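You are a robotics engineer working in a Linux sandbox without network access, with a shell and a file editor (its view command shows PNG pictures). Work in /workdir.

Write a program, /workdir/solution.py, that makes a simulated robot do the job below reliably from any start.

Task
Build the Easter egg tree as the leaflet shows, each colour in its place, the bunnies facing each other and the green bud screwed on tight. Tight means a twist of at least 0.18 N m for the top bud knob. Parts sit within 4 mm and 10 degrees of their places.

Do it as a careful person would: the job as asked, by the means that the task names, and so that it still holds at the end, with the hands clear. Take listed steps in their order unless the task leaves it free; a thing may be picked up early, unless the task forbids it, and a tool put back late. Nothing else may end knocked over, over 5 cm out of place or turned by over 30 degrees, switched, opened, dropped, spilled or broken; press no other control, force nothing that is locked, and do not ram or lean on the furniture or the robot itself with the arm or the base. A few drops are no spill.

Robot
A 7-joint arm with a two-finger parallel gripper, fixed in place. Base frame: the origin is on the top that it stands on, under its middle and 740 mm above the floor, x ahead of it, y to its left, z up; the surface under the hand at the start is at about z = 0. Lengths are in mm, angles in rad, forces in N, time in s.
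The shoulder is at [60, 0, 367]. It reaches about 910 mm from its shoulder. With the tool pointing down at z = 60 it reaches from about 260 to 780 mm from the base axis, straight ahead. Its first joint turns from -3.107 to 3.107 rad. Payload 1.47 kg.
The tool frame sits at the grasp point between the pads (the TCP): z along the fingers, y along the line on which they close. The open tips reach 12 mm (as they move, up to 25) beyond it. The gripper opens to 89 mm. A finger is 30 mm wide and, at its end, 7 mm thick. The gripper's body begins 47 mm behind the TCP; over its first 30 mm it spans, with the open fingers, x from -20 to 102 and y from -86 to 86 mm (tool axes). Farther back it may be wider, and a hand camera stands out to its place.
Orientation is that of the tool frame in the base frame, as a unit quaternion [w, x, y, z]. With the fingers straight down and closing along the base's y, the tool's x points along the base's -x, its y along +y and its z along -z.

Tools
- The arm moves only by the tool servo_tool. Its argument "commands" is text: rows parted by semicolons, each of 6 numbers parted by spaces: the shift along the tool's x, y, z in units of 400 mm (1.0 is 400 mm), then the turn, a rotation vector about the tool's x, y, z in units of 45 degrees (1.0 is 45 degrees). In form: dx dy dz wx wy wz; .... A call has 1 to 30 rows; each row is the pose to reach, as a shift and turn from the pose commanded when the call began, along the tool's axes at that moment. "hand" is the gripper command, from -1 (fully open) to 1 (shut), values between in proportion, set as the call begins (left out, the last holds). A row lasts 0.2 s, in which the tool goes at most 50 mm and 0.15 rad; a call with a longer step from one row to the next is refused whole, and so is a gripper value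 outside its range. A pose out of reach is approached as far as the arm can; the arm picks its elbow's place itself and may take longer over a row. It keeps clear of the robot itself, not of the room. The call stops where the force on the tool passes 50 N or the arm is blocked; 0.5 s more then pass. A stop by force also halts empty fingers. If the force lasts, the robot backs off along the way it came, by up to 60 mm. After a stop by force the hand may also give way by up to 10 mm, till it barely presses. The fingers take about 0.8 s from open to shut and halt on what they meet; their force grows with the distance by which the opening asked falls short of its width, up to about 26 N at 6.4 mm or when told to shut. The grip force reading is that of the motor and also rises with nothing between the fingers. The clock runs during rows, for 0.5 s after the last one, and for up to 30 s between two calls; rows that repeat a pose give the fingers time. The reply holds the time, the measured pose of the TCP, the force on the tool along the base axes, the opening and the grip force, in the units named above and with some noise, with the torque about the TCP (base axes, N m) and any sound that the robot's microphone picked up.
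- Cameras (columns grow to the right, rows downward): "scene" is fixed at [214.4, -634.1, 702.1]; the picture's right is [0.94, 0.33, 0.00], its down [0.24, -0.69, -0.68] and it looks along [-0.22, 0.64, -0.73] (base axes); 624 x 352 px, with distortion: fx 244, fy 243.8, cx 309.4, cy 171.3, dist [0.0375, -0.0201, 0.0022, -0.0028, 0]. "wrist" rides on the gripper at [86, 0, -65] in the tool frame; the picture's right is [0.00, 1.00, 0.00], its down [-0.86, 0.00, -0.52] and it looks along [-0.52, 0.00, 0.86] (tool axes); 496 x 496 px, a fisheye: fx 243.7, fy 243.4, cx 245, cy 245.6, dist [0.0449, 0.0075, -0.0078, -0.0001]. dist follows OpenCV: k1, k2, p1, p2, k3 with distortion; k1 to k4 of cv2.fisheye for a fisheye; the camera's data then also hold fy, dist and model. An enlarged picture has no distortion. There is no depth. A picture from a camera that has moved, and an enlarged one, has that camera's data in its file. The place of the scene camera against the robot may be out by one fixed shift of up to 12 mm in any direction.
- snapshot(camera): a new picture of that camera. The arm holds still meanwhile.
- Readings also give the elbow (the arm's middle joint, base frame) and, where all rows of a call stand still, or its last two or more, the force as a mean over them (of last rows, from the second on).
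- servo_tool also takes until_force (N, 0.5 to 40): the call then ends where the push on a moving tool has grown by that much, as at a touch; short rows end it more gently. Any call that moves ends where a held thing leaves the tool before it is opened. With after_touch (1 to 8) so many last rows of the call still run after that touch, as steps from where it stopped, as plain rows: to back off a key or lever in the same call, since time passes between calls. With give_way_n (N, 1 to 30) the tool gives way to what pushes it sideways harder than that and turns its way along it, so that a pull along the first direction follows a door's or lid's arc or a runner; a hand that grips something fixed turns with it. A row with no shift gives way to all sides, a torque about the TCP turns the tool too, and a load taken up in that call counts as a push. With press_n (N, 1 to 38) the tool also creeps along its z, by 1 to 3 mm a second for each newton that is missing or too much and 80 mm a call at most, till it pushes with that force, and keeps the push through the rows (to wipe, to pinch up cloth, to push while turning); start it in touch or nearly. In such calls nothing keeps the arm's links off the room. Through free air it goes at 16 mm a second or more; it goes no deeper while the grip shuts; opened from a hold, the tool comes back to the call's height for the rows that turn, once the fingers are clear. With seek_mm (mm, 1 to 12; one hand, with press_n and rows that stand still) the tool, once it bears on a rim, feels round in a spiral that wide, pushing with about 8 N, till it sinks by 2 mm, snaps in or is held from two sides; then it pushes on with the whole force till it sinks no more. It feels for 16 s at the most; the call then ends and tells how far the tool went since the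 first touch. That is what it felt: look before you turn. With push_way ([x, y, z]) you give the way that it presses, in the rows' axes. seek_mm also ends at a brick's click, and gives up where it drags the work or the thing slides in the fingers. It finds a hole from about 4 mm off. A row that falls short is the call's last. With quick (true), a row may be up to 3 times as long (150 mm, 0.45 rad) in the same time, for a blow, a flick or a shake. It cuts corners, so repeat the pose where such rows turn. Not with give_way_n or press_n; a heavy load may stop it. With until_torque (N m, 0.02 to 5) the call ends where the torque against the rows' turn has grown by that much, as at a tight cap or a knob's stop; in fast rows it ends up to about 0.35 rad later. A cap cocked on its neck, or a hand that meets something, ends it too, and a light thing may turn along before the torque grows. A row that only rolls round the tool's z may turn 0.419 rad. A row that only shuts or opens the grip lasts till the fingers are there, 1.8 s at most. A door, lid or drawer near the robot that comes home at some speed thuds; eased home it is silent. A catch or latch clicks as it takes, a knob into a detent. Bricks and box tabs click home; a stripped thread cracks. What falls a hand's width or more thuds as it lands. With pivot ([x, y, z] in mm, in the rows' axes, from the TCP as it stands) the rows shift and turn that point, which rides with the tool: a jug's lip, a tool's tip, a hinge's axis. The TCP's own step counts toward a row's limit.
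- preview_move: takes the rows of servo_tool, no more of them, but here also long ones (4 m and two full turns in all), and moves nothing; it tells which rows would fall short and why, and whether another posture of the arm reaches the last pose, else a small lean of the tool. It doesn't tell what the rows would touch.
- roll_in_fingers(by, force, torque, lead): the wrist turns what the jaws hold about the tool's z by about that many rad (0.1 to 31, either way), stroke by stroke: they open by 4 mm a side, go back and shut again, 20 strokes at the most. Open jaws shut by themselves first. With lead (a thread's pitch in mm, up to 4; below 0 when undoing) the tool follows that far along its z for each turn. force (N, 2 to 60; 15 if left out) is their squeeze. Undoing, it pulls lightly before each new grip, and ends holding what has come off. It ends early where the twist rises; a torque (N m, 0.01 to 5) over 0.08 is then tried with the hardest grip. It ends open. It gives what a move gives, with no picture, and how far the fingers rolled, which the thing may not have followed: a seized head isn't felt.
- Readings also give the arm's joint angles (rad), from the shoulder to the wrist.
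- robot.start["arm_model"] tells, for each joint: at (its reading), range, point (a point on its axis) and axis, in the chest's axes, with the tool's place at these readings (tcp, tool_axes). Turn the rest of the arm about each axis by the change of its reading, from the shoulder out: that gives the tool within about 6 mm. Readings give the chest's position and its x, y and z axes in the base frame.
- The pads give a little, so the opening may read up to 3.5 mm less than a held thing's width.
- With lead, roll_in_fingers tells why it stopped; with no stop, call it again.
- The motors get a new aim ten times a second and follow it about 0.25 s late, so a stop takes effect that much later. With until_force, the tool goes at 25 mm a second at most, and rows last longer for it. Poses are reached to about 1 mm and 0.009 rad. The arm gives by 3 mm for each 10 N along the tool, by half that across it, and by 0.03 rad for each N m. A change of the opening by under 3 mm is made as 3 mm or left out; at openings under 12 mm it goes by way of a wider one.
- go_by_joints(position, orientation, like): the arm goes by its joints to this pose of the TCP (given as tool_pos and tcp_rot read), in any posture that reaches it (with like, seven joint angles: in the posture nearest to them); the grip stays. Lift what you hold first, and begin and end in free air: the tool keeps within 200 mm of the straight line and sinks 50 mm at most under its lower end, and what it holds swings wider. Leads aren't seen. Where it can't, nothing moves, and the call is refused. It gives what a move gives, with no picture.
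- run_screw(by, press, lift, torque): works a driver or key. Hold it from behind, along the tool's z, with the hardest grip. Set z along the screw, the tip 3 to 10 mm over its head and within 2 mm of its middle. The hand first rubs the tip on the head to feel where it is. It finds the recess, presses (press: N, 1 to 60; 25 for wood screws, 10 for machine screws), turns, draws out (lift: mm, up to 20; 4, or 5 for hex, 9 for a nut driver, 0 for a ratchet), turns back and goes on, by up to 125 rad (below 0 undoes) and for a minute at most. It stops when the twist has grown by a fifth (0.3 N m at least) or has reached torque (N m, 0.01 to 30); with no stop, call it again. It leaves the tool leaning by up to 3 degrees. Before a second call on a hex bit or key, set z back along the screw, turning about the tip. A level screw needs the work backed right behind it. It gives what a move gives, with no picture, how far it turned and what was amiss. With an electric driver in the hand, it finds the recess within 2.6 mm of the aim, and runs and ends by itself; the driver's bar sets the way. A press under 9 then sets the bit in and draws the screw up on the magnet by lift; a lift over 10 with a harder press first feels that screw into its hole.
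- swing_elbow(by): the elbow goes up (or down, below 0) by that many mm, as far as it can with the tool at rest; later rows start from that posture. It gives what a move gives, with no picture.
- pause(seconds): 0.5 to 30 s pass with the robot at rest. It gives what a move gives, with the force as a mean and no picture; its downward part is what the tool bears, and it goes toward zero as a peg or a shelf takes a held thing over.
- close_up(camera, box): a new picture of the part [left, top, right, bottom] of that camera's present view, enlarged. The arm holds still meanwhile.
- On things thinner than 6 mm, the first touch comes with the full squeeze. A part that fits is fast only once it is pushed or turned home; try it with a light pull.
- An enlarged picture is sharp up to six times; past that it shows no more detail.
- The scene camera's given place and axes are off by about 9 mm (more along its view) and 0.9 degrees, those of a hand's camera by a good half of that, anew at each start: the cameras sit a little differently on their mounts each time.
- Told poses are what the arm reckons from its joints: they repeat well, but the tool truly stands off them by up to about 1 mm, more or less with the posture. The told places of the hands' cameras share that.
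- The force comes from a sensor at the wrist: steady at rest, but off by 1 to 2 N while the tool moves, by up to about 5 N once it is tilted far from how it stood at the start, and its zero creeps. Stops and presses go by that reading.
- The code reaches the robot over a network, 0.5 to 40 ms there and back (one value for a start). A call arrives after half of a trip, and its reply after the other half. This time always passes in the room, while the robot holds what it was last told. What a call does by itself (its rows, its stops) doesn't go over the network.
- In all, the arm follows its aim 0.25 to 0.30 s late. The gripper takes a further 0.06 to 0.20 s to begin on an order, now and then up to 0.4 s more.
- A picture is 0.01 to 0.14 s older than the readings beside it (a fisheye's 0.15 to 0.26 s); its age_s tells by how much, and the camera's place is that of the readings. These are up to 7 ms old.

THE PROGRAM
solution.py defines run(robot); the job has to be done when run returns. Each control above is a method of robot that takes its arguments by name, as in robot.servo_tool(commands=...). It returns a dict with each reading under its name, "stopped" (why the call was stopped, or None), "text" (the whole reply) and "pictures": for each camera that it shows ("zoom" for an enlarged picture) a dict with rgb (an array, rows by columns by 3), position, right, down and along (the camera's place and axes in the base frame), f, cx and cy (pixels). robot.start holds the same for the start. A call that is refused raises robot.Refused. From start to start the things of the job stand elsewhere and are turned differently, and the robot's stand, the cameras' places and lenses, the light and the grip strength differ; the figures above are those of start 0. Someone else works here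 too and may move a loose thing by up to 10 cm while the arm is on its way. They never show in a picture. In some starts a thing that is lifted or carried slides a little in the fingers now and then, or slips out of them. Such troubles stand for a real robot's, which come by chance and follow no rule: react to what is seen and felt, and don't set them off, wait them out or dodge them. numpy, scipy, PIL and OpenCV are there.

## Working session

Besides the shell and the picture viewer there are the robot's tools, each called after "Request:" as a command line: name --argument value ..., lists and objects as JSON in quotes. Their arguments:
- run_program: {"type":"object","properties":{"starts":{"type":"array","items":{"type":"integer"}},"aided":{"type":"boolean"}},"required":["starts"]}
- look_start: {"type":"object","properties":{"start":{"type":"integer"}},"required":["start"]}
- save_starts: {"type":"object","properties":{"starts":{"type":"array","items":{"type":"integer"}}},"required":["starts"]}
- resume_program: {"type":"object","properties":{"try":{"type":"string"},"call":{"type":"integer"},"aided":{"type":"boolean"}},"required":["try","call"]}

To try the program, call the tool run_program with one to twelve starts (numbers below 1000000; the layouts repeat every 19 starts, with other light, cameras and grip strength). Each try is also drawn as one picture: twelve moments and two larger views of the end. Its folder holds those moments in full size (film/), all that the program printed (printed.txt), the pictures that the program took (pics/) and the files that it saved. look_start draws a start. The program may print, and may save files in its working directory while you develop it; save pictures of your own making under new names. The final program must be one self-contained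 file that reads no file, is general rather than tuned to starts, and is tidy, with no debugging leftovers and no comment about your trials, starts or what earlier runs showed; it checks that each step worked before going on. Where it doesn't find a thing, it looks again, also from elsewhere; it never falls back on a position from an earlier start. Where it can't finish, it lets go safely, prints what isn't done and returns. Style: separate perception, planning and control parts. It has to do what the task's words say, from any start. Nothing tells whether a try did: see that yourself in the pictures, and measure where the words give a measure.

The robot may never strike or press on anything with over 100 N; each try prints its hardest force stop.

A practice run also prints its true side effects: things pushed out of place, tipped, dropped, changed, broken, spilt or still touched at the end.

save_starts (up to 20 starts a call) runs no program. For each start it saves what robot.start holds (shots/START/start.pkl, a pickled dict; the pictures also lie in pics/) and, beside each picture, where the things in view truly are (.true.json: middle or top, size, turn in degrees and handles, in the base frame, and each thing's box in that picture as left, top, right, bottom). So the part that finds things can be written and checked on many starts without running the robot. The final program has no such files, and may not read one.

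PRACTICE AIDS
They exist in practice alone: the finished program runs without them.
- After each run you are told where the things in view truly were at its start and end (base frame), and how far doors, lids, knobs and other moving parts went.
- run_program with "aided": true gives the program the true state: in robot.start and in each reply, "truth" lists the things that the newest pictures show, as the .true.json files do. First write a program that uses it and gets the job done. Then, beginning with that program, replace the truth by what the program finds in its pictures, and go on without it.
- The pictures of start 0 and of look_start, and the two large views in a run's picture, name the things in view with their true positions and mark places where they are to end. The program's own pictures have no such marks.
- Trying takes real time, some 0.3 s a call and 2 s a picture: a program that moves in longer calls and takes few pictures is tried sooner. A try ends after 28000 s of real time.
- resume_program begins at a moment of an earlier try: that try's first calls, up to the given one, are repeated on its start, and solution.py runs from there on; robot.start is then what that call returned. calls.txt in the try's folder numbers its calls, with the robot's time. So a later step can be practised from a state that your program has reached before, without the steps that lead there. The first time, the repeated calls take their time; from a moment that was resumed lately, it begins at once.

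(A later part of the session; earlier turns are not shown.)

View /workdir/tmp/b.png

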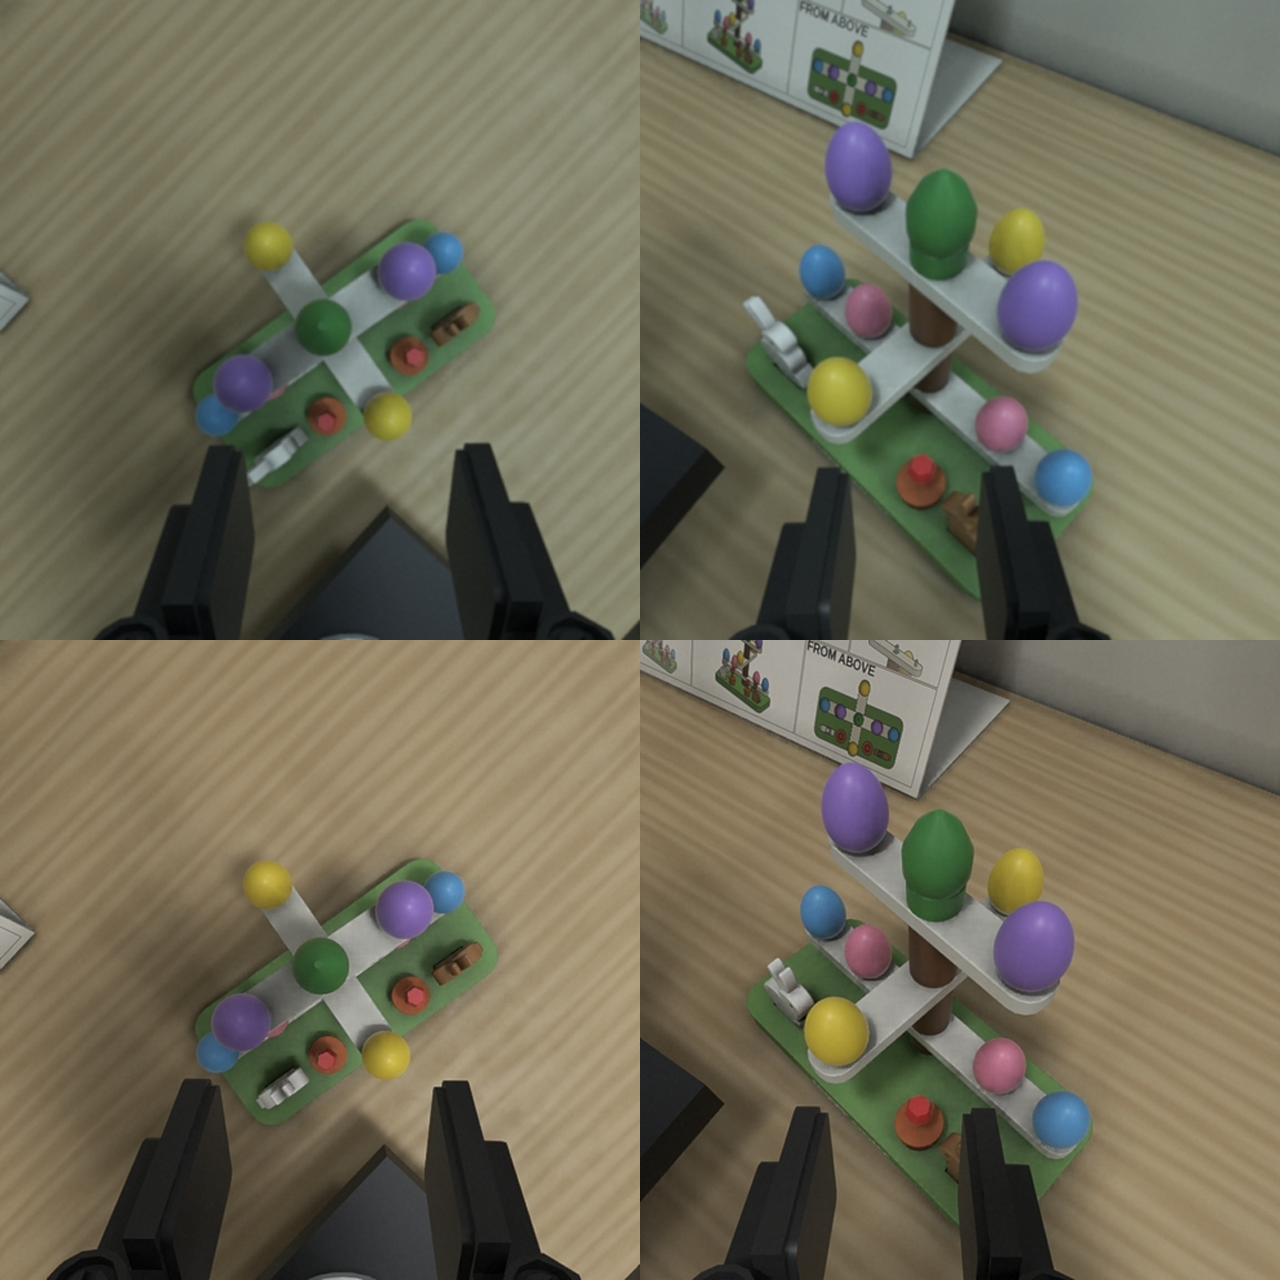

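```bash
cd /workdir; ls runs/083_start200 runs/083_start200/pics | head -150; cat runs/083_start200/printed.txt
```

```text
runs/083_start200:
calls.txt
film
film.png
pics
printed.txt
solution.py

runs/083_start200/pics:
000_scene.json
000_scene.png
000_wrist.json
000_wrist.png
001_wrist.json
001_wrist.png
008_wrist.json
008_wrist.png
009_zoom.json
009_zoom.png
010_zoom.json
010_zoom.png
017_wrist.json
017_wrist.png
018_zoom.json
018_zoom.png
019_zoom.json
019_zoom.png
024_wrist.json
024_wrist.png
025_zoom.json
025_zoom.png
026_zoom.json
026_zoom.png
029_wrist.json
029_wrist.png
030_zoom.json
030_zoom.png
031_zoom.json
031_zoom.png
035_wrist.json
035_wrist.png
036_zoom.json
036_zoom.png
037_zoom.json
037_zoom.png
040_wrist.json
040_wrist.png
041_zoom.json
041_zoom.png
042_zoom.json
042_zoom.png
045_wrist.json
045_wrist.png
046_zoom.json
046_zoom.png
047_zoom.json
047_zoom.png
051_wrist.json
051_wrist.png
052_zoom.json
052_zoom.png
053_zoom.json
053_zoom.png
056_wrist.json
056_wrist.png
057_zoom.json
057_zoom.png
058_zoom.json
058_zoom.png
063_wrist.json
063_wrist.png
064_zoom.json
064_zoom.png
065_zoom.json
065_zoom.png
068_wrist.json
068_wrist.png
069_zoom.json
069_zoom.png
070_zoom.json
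070_zoom.png
077_wrist.json
077_wrist.png
078_zoom.json
078_zoom.png
079_zoom.json
079_zoom.png
085_wrist.json
085_wrist.png
086_zoom.json
086_zoom.png
087_zoom.json
087_zoom.png
092_wrist.json
092_wrist.png
093_zoom.json
093_zoom.png
098_wrist.json
098_wrist.png
099_zoom.json
099_zoom.png
1000_zoom.json
1000_zoom.png
1003_zoom.json
1003_zoom.png
1012_wrist.json
1012_wrist.png
1013_zoom.json
1013_zoom.png
1014_zoom.json
1014_zoom.png
1020_wrist.json
1020_wrist.png
1021_zoom.json
1021_zoom.png
1022_zoom.json
1022_zoom.png
1025_wrist.json
1025_wrist.png
1026_zoom.json
1026_zoom.png
1027_zoom.json
1027_zoom.png
1030_wrist.json
1030_wrist.png
1031_zoom.json
1031_zoom.png
1032_zoom.json
1032_zoom.png
1035_wrist.json
1035_wrist.png
1036_zoom.json
1036_zoom.png
1037_zoom.json
1037_zoom.png
1040_wrist.json
1040_wrist.png
1041_zoom.json
1041_zoom.png
1042_zoom.json
1042_zoom.png
1045_wrist.json
1045_wrist.png
1046_zoom.json
1046_zoom.png
1047_zoom.json
1047_zoom.png
1050_wrist.json
1050_wrist.png
1051_zoom.json
Setback: there is no free route.
Setback: the long sleeve has moved.
Setback: the bud has slipped out of the hand.
The tree is built and the bud is tight.
```

View /workdir/tmp/ends.png

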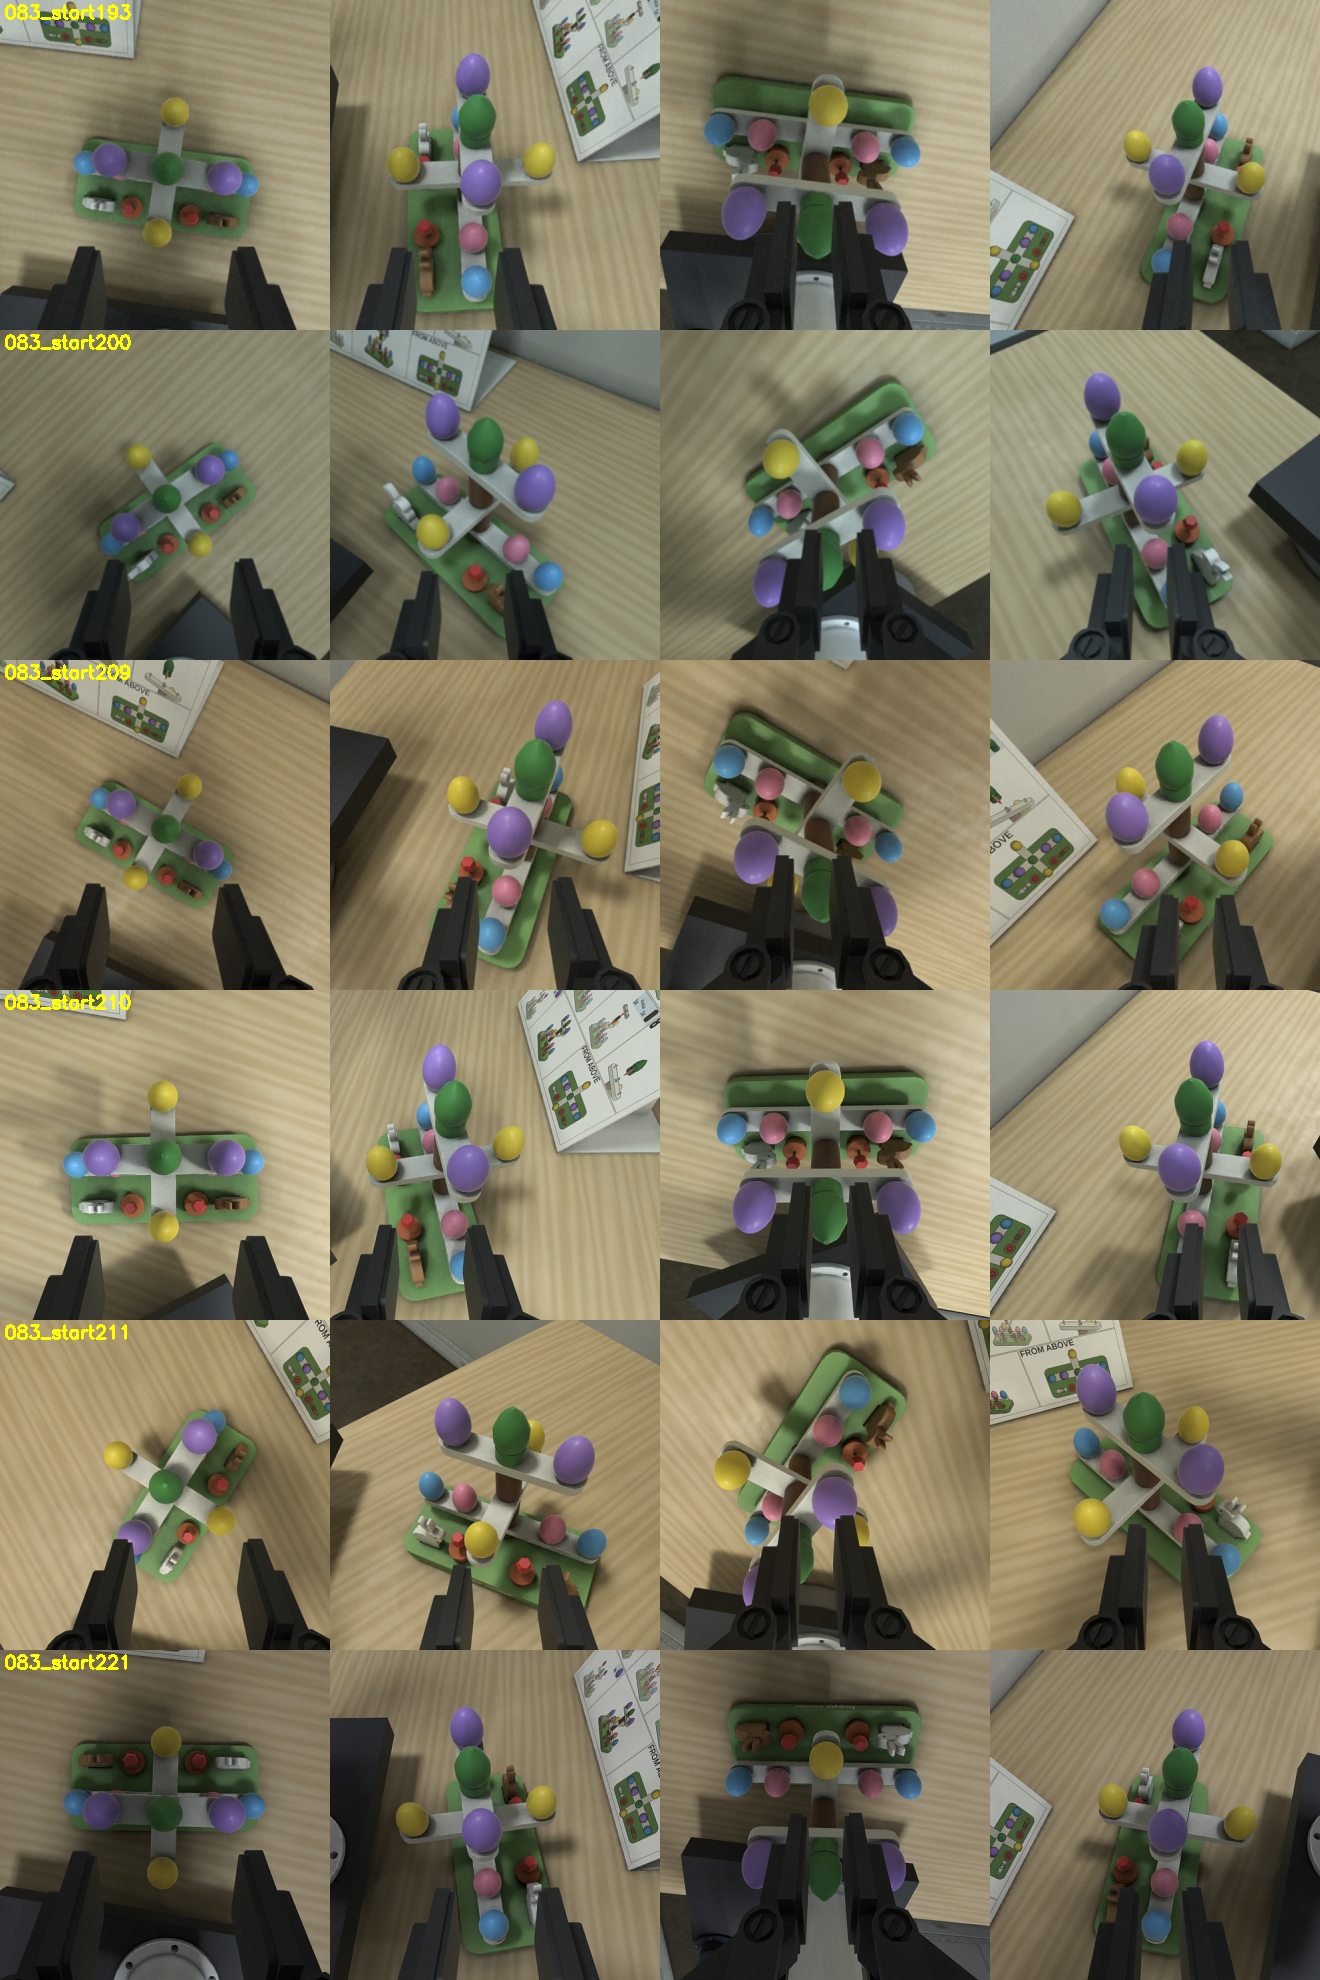

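```bash
cd /workdir; cat src/f_job.py
```

```text
# ======================================================================================
# The job
# ======================================================================================

SURVEY_RINGS = ((350, 400, 90, 31), (420, 330, -90, 31), (380, 330, 0, 10), (350, 380, 120, 50))  # radius, height, spin, tilt
STAND_TOUR = ((0, 31, 45), (80, 58, 30), (90, 5, 15), (0, 0, 15), (-90, 5, 15), (-80, 58, 15))  # spin, tilt and gap
LOOKOUT = STUD_TOP + 75
BUD_OPENING, SURE_TORQUE = 45.0, 1.2 * TIGHT_TORQUE
PECKS = [*circle(0.9, n=3), *-circle(0.9, n=3), *circle(1.8, n=10), (3, 0), (-3, 0), (4.2, 0), (-4.2, 0)]  # x: along the pads


def require(condition, complaint, trouble=Trouble):
    if not condition:
        raise trouble(complaint)


class Job:
    """Looks, takes each part, seats it and checks it, in the order of the leaflet."""

    SETBACKS_IN_A_ROW, SETBACKS_IN_ALL = 8, 30

    def __init__(self, robot):
        self.arm, self.scene, self.steps = Arm(robot), Scene(), leaflet_steps()
        self.setbacks, self.chance = 0, np.random.default_rng(0)
        self.doubtful, self.failed_picks, self.reserved = [], [], None
        self.in_transit = self.bud_grasp = self.bud_twist = None

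    def space(self, without=None):
        return Space(self.scene.things(without), self.scene.table, self.reserved)

    def missing(self):
        return [step for step in self.steps if step not in self.scene.built]

    # ---- Looking round --------------------------------------------------------------------------

    def survey(self, radius, height, spin, tilt):
        """Views of the whole workplace, from a ring high above it."""
        arm, views = self.arm, []
        azimuth, reach, _, *attitude = arm.polar
        if not self.scene.stand:
            arm.try_sweep([np.r_[azimuth, reach, height, attitude], np.r_[azimuth, radius, height, attitude]])
        if not arm.held and arm.squeeze > 3:
            arm.set_gap(arm.gap + 12)
        stops = [(-105, -90)] * (spin > 0) + [(azimuth, spin) for azimuth in np.linspace(-116, 100, 10)]
        for azimuth, spin in stops[::-1 if azimuth > 0 else 1]:
            place = np.array([azimuth, radius, height, spin, tilt, 0])
            if arm.try_travel(self.space(), from_polar(place)) if self.scene.stand else arm.try_sweep([place]):
                if not arm.held and not views:
                    arm.set_gap(WIDEST_GAP)
                views += [arm.wide_view(), arm.enlarged_view((160, 215), 90), arm.enlarged_view((330, 215), 90)]
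        require(views, "there is no place to look from")
        return views

    def tour(self, points):
        """Goes round the stand; at each stop, gives a wide view and one of these points of the stand's frame."""
        arm, frame = self.arm, self.scene.stand.pose
        for spin, tilt, gap in STAND_TOUR:
            if arm.try_travel(self.space(), viewpoint(apply(frame, (0, 0, 70)), 340, spin, tilt)):
                arm.set_gap(gap)
                yield [arm.wide_view(), arm.view_of(apply(frame, points))]

    def calibrate(self, survey):
        """Finds the table, the stand and the leaflet roughly, and then the camera's mount from views round the stand."""
        arm, scene, stand_views, finger_views = self.arm, self.scene, [], []
        wood = wood_colour([view for view in survey if not view.wide])
        if wood is not None:
            arm.camera.wood = wood
        require(scene.find_table(survey) and scene.find_stand(survey), "the stand is not to be seen")
        require(scene.find_leaflet(survey), "the leaflet is not to be seen")
        for views in self.tour(STAND.points):
            stand_views += views
            if arm.polar[4] > 20:
                tips = [(x, side * (arm.gap / 2 + 7), 8) for x in (-15, 15) for side in (-1, 1)]
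                finger_views.append(arm.view_of(apply(arm.tool, tips)))
        require(len(stand_views) >= 6 and scene.calibrate(stand_views, finger_views), "the camera could not be calibrated")
        arm.camera.calibrated = True
        scene.find_table(survey)

    def look_closer(self, centre, radius):
        """Views of a patch of the table from nearby, on several sides."""
        for spin, tilt in ((0, 25), (85, 5), (-85, 5)):
            if self.arm.try_travel(self.space(), viewpoint(centre, 220 + radius, spin, tilt)):
                yield self.arm.view_of(np.c_[circle(radius + 15, n=8), np.zeros(8)] + centre)

    def look_round(self):
        """Finds the stand, what is built on it and the parts that are still needed."""
        arm, scene, held = self.arm, self.scene, self.arm.held
        views = self.survey(*SURVEY_RINGS[0])
        if self.setbacks > 1 and scene.stand:
            views += self.survey(*SURVEY_RINGS[1 + self.setbacks % 3])
        if arm.camera.calibrated:
            require(scene.find_stand(views), "the stand is not to be seen")
        else:
            self.calibrate(views)
        scene.find_leaflet(views)
        self.doubtful = scene.doubts(views)
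        if self.in_transit and not held and scene.fell_home(self.in_transit, views):
            self.doubtful.append(self.in_transit)
        self.in_transit = None
        kinds = [step.kind for step in self.missing() + self.doubtful]
        if held:
            kinds.remove(held.kind)
        closer = [view for site in scene.find_loose(views, kinds) for view in self.look_closer(*site)]
        if closer:
            scene.find_loose(views + closer, kinds)
        for step in self.doubtful:
            at_large = [part.kind for part in scene.loose + [held] * bool(held)].count(step.kind)
            if at_large > [other.kind for other in self.missing()].count(step.kind):
                del scene.built[step]

    def close_views(self, kind, frame):
        """Views of a part that is near the hand; of a branch, the middle is enlarged."""
        if kind in BRANCHES:
            return [self.arm.wide_view(), self.arm.view_of(apply(frame, kind.points.clip(-22, 22)))]
        return [self.arm.view_of(apply(frame, kind.points))]

    # ---- Taking and carrying --------------------------------------------------------------------

    def choose(self, options):
        """The cheapest of the transfers that the arm can really reach, or None; after setbacks, others get a turn."""

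        def failures(option):
            return sum(alike(option.start @ option.grasp, pick) for pick in self.failed_picks)

        options = [(option.cost + 4 * count + self.chance.uniform(0, 2 * self.setbacks), option)
                   for option in options if (count := failures(option)) < 2]
        if options:
            self.arm.unwind(self.space())
        for _, option in cheapest(options, 25):
            ends = [(option.way_out, option.start @ option.grasp), (UP, option.goal @ option.grasp)]
            if all(self.arm.can_follow([to_polar(pose(way * 100) @ tool), to_polar(tool)]) for way, tool in ends):
                return option
        return None

    def approach(self, options):
        """Brings the open hand before a part, for the best of the transfers that has a free route; gives that one, or None."""
        for _ in range(5):
            transfer = self.choose(options)
            if not transfer:
                return None
            grasp = transfer.start @ transfer.grasp
            self.arm.set_gap(transfer.opening)
            self.failed_picks.append(grasp)
            if self.arm.try_travel(self.space(), pose(transfer.way_out * HOVER) @ grasp, then=[grasp]):
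                return transfer
        raise Trouble(f"there is no free route to the {transfer.part.kind.name}")

    def take(self, transfer):
        """Looks closely at the part that the hand has approached, grips it and lifts it."""
        arm, scene, part, hold = self.arm, self.scene, transfer.part, transfer.hold
        name, part.pose = part.kind.name, transfer.start
        views = [arm.wide_view(), arm.view_of(apply(part.pose, part.kind.points))]
        require(scene.locate(part, views, 6).support() > 0.5, f"the {name} is not where it was")
        require(self.setbacks or not scene.intruded(views[0], part.centre), f"something new lies near the {name}")
        grasp = part.pose @ transfer.grasp
        require(self.space(part).clearance(grasp, arm.gap) > 0.5, f"there is no room round the {name}")
        with arm.way_back():
            arm.settle_at(pose(transfer.way_out * HOVER * 0.8) @ grasp)
            arm.line_to(grasp, 5, until_force=4)
            close = self.close_views(part.kind, part.pose)
            require(scene.locate(part, views + close, 1).support(close[-1:]) > 0.5
                    or scene.locate(part, close, 2).support(close[-1:]) > 0.75, f"the {name} has moved")
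            in_hand = inv(arm.tool) @ part.pose
            arm.set_gap(hold.width - hold.slack - 8)
            require(-5 - hold.slack < arm.gap - hold.width < 2, f"the {name} is not between the fingers")
        self.failed_picks.pop()
        scene.loose.remove(part)
        arm.held = Thing(part.kind, shift(0, -apply(in_hand, hold.point)[1], 0) @ in_hand, True)
        arm.grip_gap, arm.release_gap = arm.gap, arm.gap + hold.overhang + 10
        arm.line_to(pose(transfer.way_out * HOVER * 0.6) @ arm.tool, 5)
        self.check_grip(play=0.25)

    def check_grip(self, views=None, play=0.02):
        """Finds how the part sits in the hand."""
        arm, held = self.arm, self.arm.held
        views = views or self.close_views(held.kind, arm.tool @ held.pose)
        require(self.scene.track_held(held, views, play) > 0.4, f"the {held.kind.name} has shifted in the hand", Misheld)

    def carry(self, goal, rise):
        """Brings the held part to a place that is rise above goal."""
        tool = goal @ inv(self.arm.held.pose)
        self.arm.travel(self.space(), shift(0, 0, rise) @ tool, then=[tool])

    def let_go(self, distance):
        """Opens the hand a little and lifts it clear; if one finger lies under the part, it draws back instead."""
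        arm = self.arm
        arm.set_gap(arm.release_gap if arm.held else arm.gap)
        arm.held, way = None, -arm.tool[:3, 2] if abs(arm.tool[2, 1]) > 0.3 else UP
        arm.line_to(pose(way * distance) @ arm.tool, 8)

    def put_down(self, goal):
        """Sets the held part down on the table."""
        arm, held = self.arm, self.arm.held
        self.carry(goal, 40)
        with contextlib.suppress(Trouble):
            self.check_grip()
        require(self.setbacks > 2 or not self.scene.intruded(arm.wide_view(), goal[:3, 3]), "the spot is not free")
        with arm.way_back():
            arm.line_to(shift(0, 0, 20) @ goal @ inv(held.pose), 6, until_force=4)
            require(arm.feel(-UP, [2.0] * 7 + [1.0] * 20, 2.5), "the table was not felt")
        self.scene.loose.append(Thing(held.kind, settled(held.kind, goal)))
        self.let_go(50)

    def free_hand(self):
        """Puts down what is in the hand, if anything, on a roomy spot."""
        arm, held = self.arm, self.arm.held
        if held:
            goals = resting_places(self.space(), held, arm.tool[:3, 3], arm.gap, arm.release_gap)
            require(goals, f"there is no room for the {held.kind.name}")
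            self.put_down(goals[max(self.setbacks - 1, 0) % len(goals)])

    # ---- Making way -----------------------------------------------------------------------------

    def set_aside(self, part, places):
        """Moves a part to the first of the places (lists of poses on the table) that it can; returns whether it did."""
        for goals in places:
            transfer = self.approach(transfers(self.space(part), part, goals, 40, TABLE_TILTS))
            if transfer:
                self.take(transfer)
                self.put_down(transfer.goal)
                return True
        return False

    def stand_aside(self, part):
        """Stands a part on a roomy spot; failing that, lays it where it is easy to stand up. Returns whether it did."""
        space = self.space(part)
        spots = space.free_spots(part.kind, part.centre)
        return (self.set_aside(part, (waiting_poses(space, part.kind, spot, lean) for lean in leans(part) for spot in spots))
                or not part.upright and self.set_aside(part, (lying_poses(space, part, spot) for spot in spots)))

    def fish_out(self, part):
        """Gets a part out of a tight corner by whatever grip there is room for; returns whether it did."""
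        transfer = part.kind not in BRANCHES and self.approach(rough_transfers(self.space(part), part))
        if transfer:
            self.take(transfer)
            self.free_hand()
        return bool(transfer)

    def clear_out(self, balls, parts):
        """Moves those of the parts that are among these balls away; returns whether it moved any."""
        self.reserved = balls
        try:
            return sum(self.stand_aside(part) for part in in_the_way(parts, balls)) > 0
        finally:
            self.reserved = None

    def clear_way(self, ways, parts):
        """Moves parts away from one of the ways (cost, the tool's pose, its opening); returns whether it moved any."""
        rooms = [(cost, np.r_[arm_balls(tool, gap), moved_balls(shift(0, 0, 40) @ tool, HOUSING_BALLS)])
                 for cost, tool, gap in cheapest(ways, 30)]
        rooms = [(cost + 4 * count, balls) for cost, balls in rooms if (count := len(in_the_way(parts, balls)))]
        return any(self.clear_out(balls, parts) for _, balls in cheapest(rooms, 6))

    def make_way(self, step, parts):
        """Clears the way to a seat, puts one of the parts where it is easier to take, or clears the way to one."""
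        scene, seat = self.scene, self.scene.seat(step)
        bare = Space(scene.fixtures(), scene.table)
        if not seatings(self.space(), step, seat):
            return self.clear_way(seatings(bare, step, seat), scene.loose)
        return (any(self.set_aside(part, relay_places(self.space(part), part, step, seat)) if part.upright
                    else self.stand_aside(part) for part in parts)
                or any(self.clear_way(pickings(bare, part), [other for other in scene.loose if other is not part])
                       for part in parts)
                or any(self.fish_out(part) for part in parts) or self.place_stand(trapped=parts))

    def place_stand(self, trapped=()):
        """Where the stand is awkward to work at, lifts it by its post to a better place nearby; returns whether it did."""
        arm, scene = self.arm, self.scene
        move = stand_move(scene, self.steps, trapped, max(7 - 3 * self.setbacks, 0))
        if not move:
            return False
        goal, grasp = move
        self.clear_out(stand_sweep(scene.stand.pose, goal, FINGER_ROOM), scene.loose)
        require(not in_the_way(scene.loose, stand_sweep(scene.stand.pose, goal)), "something is in the stand's way")
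        arm.set_gap(30)
        arm.travel(self.space(), shift(0, 0, HOVER) @ scene.stand.pose @ grasp, then=[scene.stand.pose @ grasp])
        self.check_stand()
        try:
            arm.line_to(scene.stand.pose @ grasp, 5, until_force=4)
            arm.set_gap(0)
            require(abs(arm.gap - POST_WIDTH) < 3, "the post is not between the fingers")
            arm.line_to(shift(0, 0, 9) @ arm.tool, 2)
            arm.line_to(shift(0, 0, 9) @ goal @ grasp, 4, until_force=8)
            arm.line_to(goal @ grasp, 2)
        finally:
            arm.set_gap(30)
            frame = arm.tool @ inv(grasp)
            scene.move_stand(shift(*frame[:2, 3], scene.stand.pose[2, 3]) @ turn("z", heading(frame[:2, 0])))
            self.let_go(HOVER)
        self.check_stand()
        return True

    def check_stand(self):
        """Finds the stand anew from above its post."""
        post = apply(self.scene.stand.pose, [(*POST, STAND_TOP), (*POST, STUD_TOP)])
        views = [self.arm.wide_view(), self.arm.view_of(post)]
        require(self.scene.track_stand(views, 4) > 0.5, "the stand is not where it should be")

    # ---- Seating --------------------------------------------------------------------------------

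    def look_ahead(self, goal):
        """Before the held part goes down beside the post, makes sure from above it that the stand is still there."""
        arm, tool = self.arm, goal @ inv(self.arm.held.pose)
        if arm.take_route(self.space(), to_polar(shift(0, 0, LOOKOUT - tool[2, 3]) @ tool), then=[tool]):
            require(not self.scene.stand_is_gone(arm.wide_view()), "the stand has been moved")

    def line_up(self, step, symmetry):
        """Looks closely at the held part and its place, and brings the one just over the other."""
        arm, scene, held, views = self.arm, self.scene, self.arm.held, []

        def over(height, aside=0, back=0):
            tool = scene.seat(step) @ shift(0, 0, step.depth + height) @ symmetry @ inv(held.pose)
            return pose(aside * tool[:3, 1] + back * np.cross(tool[:3, 1], UP)) @ tool

        # A branch or a long sleeve hides the post from the camera, so the post is looked at past it.
        first = (15, 0, 42) if held.kind is LONG_SLEEVE else (30, 0, 0)
        for station in ((15, 45, 0), (15, -45, 0)) if held.kind in BRANCHES else (first, (9, 0, 0)):
            if not any(station[1:]) or self.space().clearance(over(*station), arm.gap, arm.load) > 5:
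                arm.line_to(over(*station), 8)
                mouth = apply(scene.seat(step), [(x, y, step.depth + z) for x, y in circle(18, n=6) for z in (-25, 0)])
                part = apply(arm.tool @ held.pose, held.kind.points.clip(-22, [22, 22, 80]))
                views += [arm.wide_view(), arm.view_of(np.r_[mouth, part])]
                self.check_grip(views[-2:])
                require(scene.track_stand(views, 2) > 0.4, "the stand is not where it was")
                require(not step.support or scene.track_branch(step.support, views) > 0.4, "the branch is not where it was")
                require(min(self.space().clearance(over(height), arm.gap) for height in np.arange(-step.depth, 10, 10)) > 0,
                        f"the {held.kind.name} sits too badly in the hand", Misheld)
        if step.on_post and views:
            scene.track_post(views[1::2])
        arm.line_to(over(9), 8)
        arm.settle_at(over(3))

    def insert(self, step, pecks):
        """Lowers the held part by feel, trying at each of the pecks where it meets a rim; returns whether it found a way in."""
        arm, seat = self.arm, self.scene.seat(step)
        up, aligned, pecks = seat[:3, 2], arm.tool, list(pecks)
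        # A branch rocks on the post, so an egg is home only once its end is no higher than level.
        home = min(seat[2, 3], (self.scene.stand.pose @ step.seat)[2, 3]) + THREAD_LENGTH * (step.kind is BUD)
        last_rim = seat[2, 3] + step.depth if not step.on_post or step.kind is BUD else POST_TOP

        def level():
            return (arm.tool @ arm.held.pose)[2, 3]

        force = 3
        while force < 12:
            levels = [level()]
            while levels[-1] > home - 3:
                levels.append(levels[-1] - (4 if home + 9 < levels[-1] < last_rim - 6 else 1.2))
            arm.feel(-up, -np.diff(levels), force)
            if force == 7 and level() > home + 3:
                with contextlib.suppress(Trouble):
                    self.check_grip(play=0.5)
            if level() < home + max(1.8, force / 2.4):
                return True
            if level() < last_rim - 3.5 or force < 5:
                force += 2 if force < 11 or level() > levels[0] - 3 else 0
            elif pecks:
                lifted, aside = pose(up * 2.5) @ arm.tool, apply(turn("z", heading(aligned[:2, 1]) - 90), (*pecks.pop(0), 0))
                arm.follow([lifted, pose(up * (lifted[2, 3] - aligned[2, 3]) + aside) @ aligned])
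            else:
                arm.line_to(pose(up * 6) @ aligned, 5)
                return False
        raise Misheld(f"the {step.kind.name} is stuck on its way home")

    def tighten(self, step):
        """Screws down the bud, which is between the fingers, and measures how tight it is."""
        arm, upright = self.arm, self.scene.seat(step) @ self.bud_grasp
        arm.held, miss = None, to_vector(inv(upright) @ arm.tool)
        if norm(miss[:2]) > 1.2 or abs(miss[2]) > 4 or np.degrees(norm(miss[3:5])) > 2:
            arm.set_gap(BUD_OPENING)
            arm.settle_at(upright)
        home = shift(0, 0, -THREAD_LENGTH / 2) @ upright
        for _ in range(5):
            if arm.roll(home, BUD_OPENING, by=20, force=15, torque=TIGHT_TORQUE, lead=THREAD_LEAD):
                break
        twists = []
        while len(twists) < 3 and max(twists, default=0) < 1.6 * TIGHT_TORQUE:
            arm.roll(home, BUD_OPENING, by=1.5, force=60, torque=2 * TIGHT_TORQUE)
            twists.append(arm.twist())
        require(max(twists) > SURE_TORQUE or self.setbacks > 1, "the bud does not come tight")
        self.bud_twist = max(twists)

    def return_to_bud(self, step):
        """Goes on with a bud that is on the post but is not screwed down yet."""
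        arm, scene = self.arm, self.scene
        arm.set_gap(BUD_OPENING)
        tool = scene.seat(step) @ self.bud_grasp
        arm.travel(self.space(), shift(0, 0, HOVER) @ tool, then=[tool])
        self.check_stand()
        with arm.way_back():
            arm.line_to(scene.seat(step) @ self.bud_grasp, 5, until_force=4)
        self.tighten(step)
        self.let_go(HOVER)

    def seat(self, step, transfer):
        """Lines the held part up with its place, lowers it by feel, lets go of it and looks at it."""
        arm, scene = self.arm, self.scene
        symmetry, self.in_transit = inv(scene.seat(step)) @ transfer.goal, step
        if not step.on_post:
            self.look_ahead(transfer.goal)
        self.carry(transfer.goal, step.depth + 30)
        with arm.way_back():
            for count in (3, len(PECKS)):  # the part may slide after the last look, so it is soon looked at again
                self.line_up(step, symmetry)
                with arm.way_back():
                    if self.insert(step, PECKS[:count]):
                        break
                self.check_grip(play=0.5)
            else:
                raise Misheld(f"the {step.kind.name} found no way in")
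        scene.built[step], self.in_transit = Thing(step.kind, scene.seat(step)), None
        if step.kind is BUD:
            self.bud_grasp, self.bud_twist = shift(0, 0, THREAD_LENGTH) @ symmetry @ transfer.grasp, None
            self.tighten(step)
        self.let_go(step.depth + 30 if step.on_post else 45)
        views = [arm.wide_view(), arm.view_of(apply(scene.seat(step), step.kind.points))]
        if step.support:
            scene.track_branch(step.support, views)
        require(scene.sits(step, views) is not False, f"the {step.kind.name} does not sit at its place")

    # ---- The whole ------------------------------------------------------------------------------

    def build(self, step):
        name = step.kind.name
        for _ in range(5):
            parts, seat = [part for part in self.scene.loose if part.kind is step.kind], self.scene.seat(step)
            require(parts, f"no {name} is to be seen")
            transfer = self.approach([way for part in parts for way in step_transfers(self.space(part), part, step, seat)])
            if transfer:
                self.take(transfer)
                self.seat(step, transfer)
                return
            if not self.make_way(step, parts):
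                require(self.failed_picks, f"no {name} can be brought to its place")
                self.failed_picks.clear()
        raise Trouble(f"there is no way to bring the {name} to its place")

    def inspect(self):
        """Looks at the finished tree from all round."""
        corners = [(x, y, z) for x in (-130, 130) for y in (-70, 110) for z in (0, 200)]
        views = [view for views in self.tour(corners) for view in views]
        require(views and self.scene.track_stand(views, 3) > 0.4, "the tree is not where it was")
        self.doubtful = self.scene.doubts(views)
        require(not self.doubtful, "not seen at their places: " + ", ".join(step.kind.name for step in self.doubtful))

    def work(self):
        self.look_round()
        self.free_hand()
        self.place_stand()
        for part in hemmed_in(self.scene, self.steps):
            self.stand_aside(part)
        for step in self.steps:
            if step not in self.scene.built:
                self.build(step)
                self.setbacks = 0
            if step.kind is BUD and self.bud_twist is None:
                self.return_to_bud(step)
        self.inspect()

    def back_off(self, trouble):
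        """Puts down a part that may be about to fall, and gets the hand out from among the things."""
        with contextlib.suppress(Trouble):
            if isinstance(trouble, Misheld):
                self.free_hand()
        with contextlib.suppress(Trouble):
            if self.scene.stand:
                self.arm.rise(self.space())

    def finish(self):
        """Leaves the hand empty and high above the table, and tells what is not done."""
        with contextlib.suppress(Trouble):
            self.free_hand()
            if self.scene.stand:
                self.arm.unwind(self.space())
        undone = [step.kind.name for step in self.steps if step in self.missing() + self.doubtful]
        if self.bud_twist is None or self.bud_twist <= SURE_TORQUE:
            undone.append("tightening the bud")
        print("Not done: " + ", ".join(undone) if undone else "The tree is built and the bud is tight.")

    def run(self):
        for _ in range(self.SETBACKS_IN_ALL):
            try:
                self.work()
                break
            except Exception as trouble:  # whatever goes wrong, the hand is made safe and everything is looked at anew
                print(f"Setback: {trouble}.")
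                self.setbacks += 1
                self.back_off(trouble)
                if self.setbacks == self.SETBACKS_IN_A_ROW:
                    break
        self.finish()


def run(robot):
    Job(robot).run()
```

```bash
cd /workdir; cat dev/pics.py; cat dev/poses.py; head -30 runs/083_start200/calls.txt; wc -l runs/083_start200/calls.txt; ls runs/083_start200/film
```

```text
import json
class Pics:
    """Views from the pics folder of a try of the final build."""
    def __init__(s,run):
        s.d=glob.glob(f'/workdir/runs/{run}*')[0]; s.cam=Camera()
        calls=[l.split() for l in open(s.d+'/calls.txt') if l.split()[-1] in('snapshot','close_up')]
        js=sorted(glob.glob(s.d+'/pics/*.json'),key=lambda p:int(p.split('/')[-1].split('_')[0])); s.files=dict(zip([int(c[0]) for c in calls],js[len(js)-len(calls):]))
    def view(s,call,gap=88.8):
        p=json.load(open(s.files[call])); p['rgb']=cv2.imread(s.files[call][:-4]+'png')[...,::-1].copy(); return View(s.cam,p,gap)
    def surveys(s):
        ks=sorted(s.files); out=[]
        for k in ks:
            if 'wrist' in s.files[k] and k+1 in s.files and k+2 in s.files and 'zoom' in s.files[k+2]:
                if out and k-out[-1][-1]<22: out[-1]+=[k,k+1,k+2]
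                else: out.append([k,k+1,k+2])
        return [o for o in out if len(o)>9]
exec(open('/workdir/dev/lib.py').read())
import json
d=glob.glob(f'/workdir/runs/{sys.argv[1]}*')[0]
calls=[l.split() for l in open(d+'/calls.txt') if l.split()[-1] in('snapshot','close_up')]
js=sorted(glob.glob(d+'/pics/*.json'),key=lambda p:int(p.split('/')[-1].split('_')[0])); js=js[len(js)-len(calls):]
last=None
for c,p in zip(calls,js):
    if int(sys.argv[2])<=int(c[0])<=int(sys.argv[3]):
        j=json.load(open(p))
        if 'wrist' in p:
            T=pose(j['position'],np.c_[j['right'],j['down'],j['along']])@inv(CAMERA_MOUNT); u,_,v=np.linalg.svd(T[:3,:3]); T[:3,:3]=u@v
            if to_polar(T)[2]<320: print(c[0],c[1].split('.')[0]+'s',p.split('/')[-1].split('_')[0],*to_polar(T).round().astype(int)[:5],end=' | ')
1 0.0 s snapshot
2 0.1 s preview_move
3 2.8 s servo_tool
4 2.8 s preview_move
5 6.0 s servo_tool
6 7.1 s servo_tool
7 7.1 s snapshot
8 7.1 s close_up
9 7.2 s close_up
10 7.2 s preview_move
11 12.6 s servo_tool
12 13.7 s swing_elbow
13 15.8 s servo_tool
14 16.9 s swing_elbow
15 16.9 s snapshot
16 16.9 s close_up
17 16.9 s close_up
18 17.0 s preview_move
19 19.1 s servo_tool
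20 20.6 s swing_elbow
21 20.6 s snapshot
22 20.7 s close_up
23 20.7 s close_up
24 20.7 s preview_move
25 22.9 s servo_tool
26 22.9 s snapshot
27 22.9 s close_up
28 22.9 s close_up
29 22.9 s preview_move
30 25.1 s servo_tool
1200 runs/083_start200/calls.txt
00_0s.png
01_37s.png
02_116s.png
03_172s.png
04_277s.png
05_385s.png
06_600s.png
07_832s.png
08_1023s.png
09_1215s.png
10_1498s.png
11_1708s.png
```

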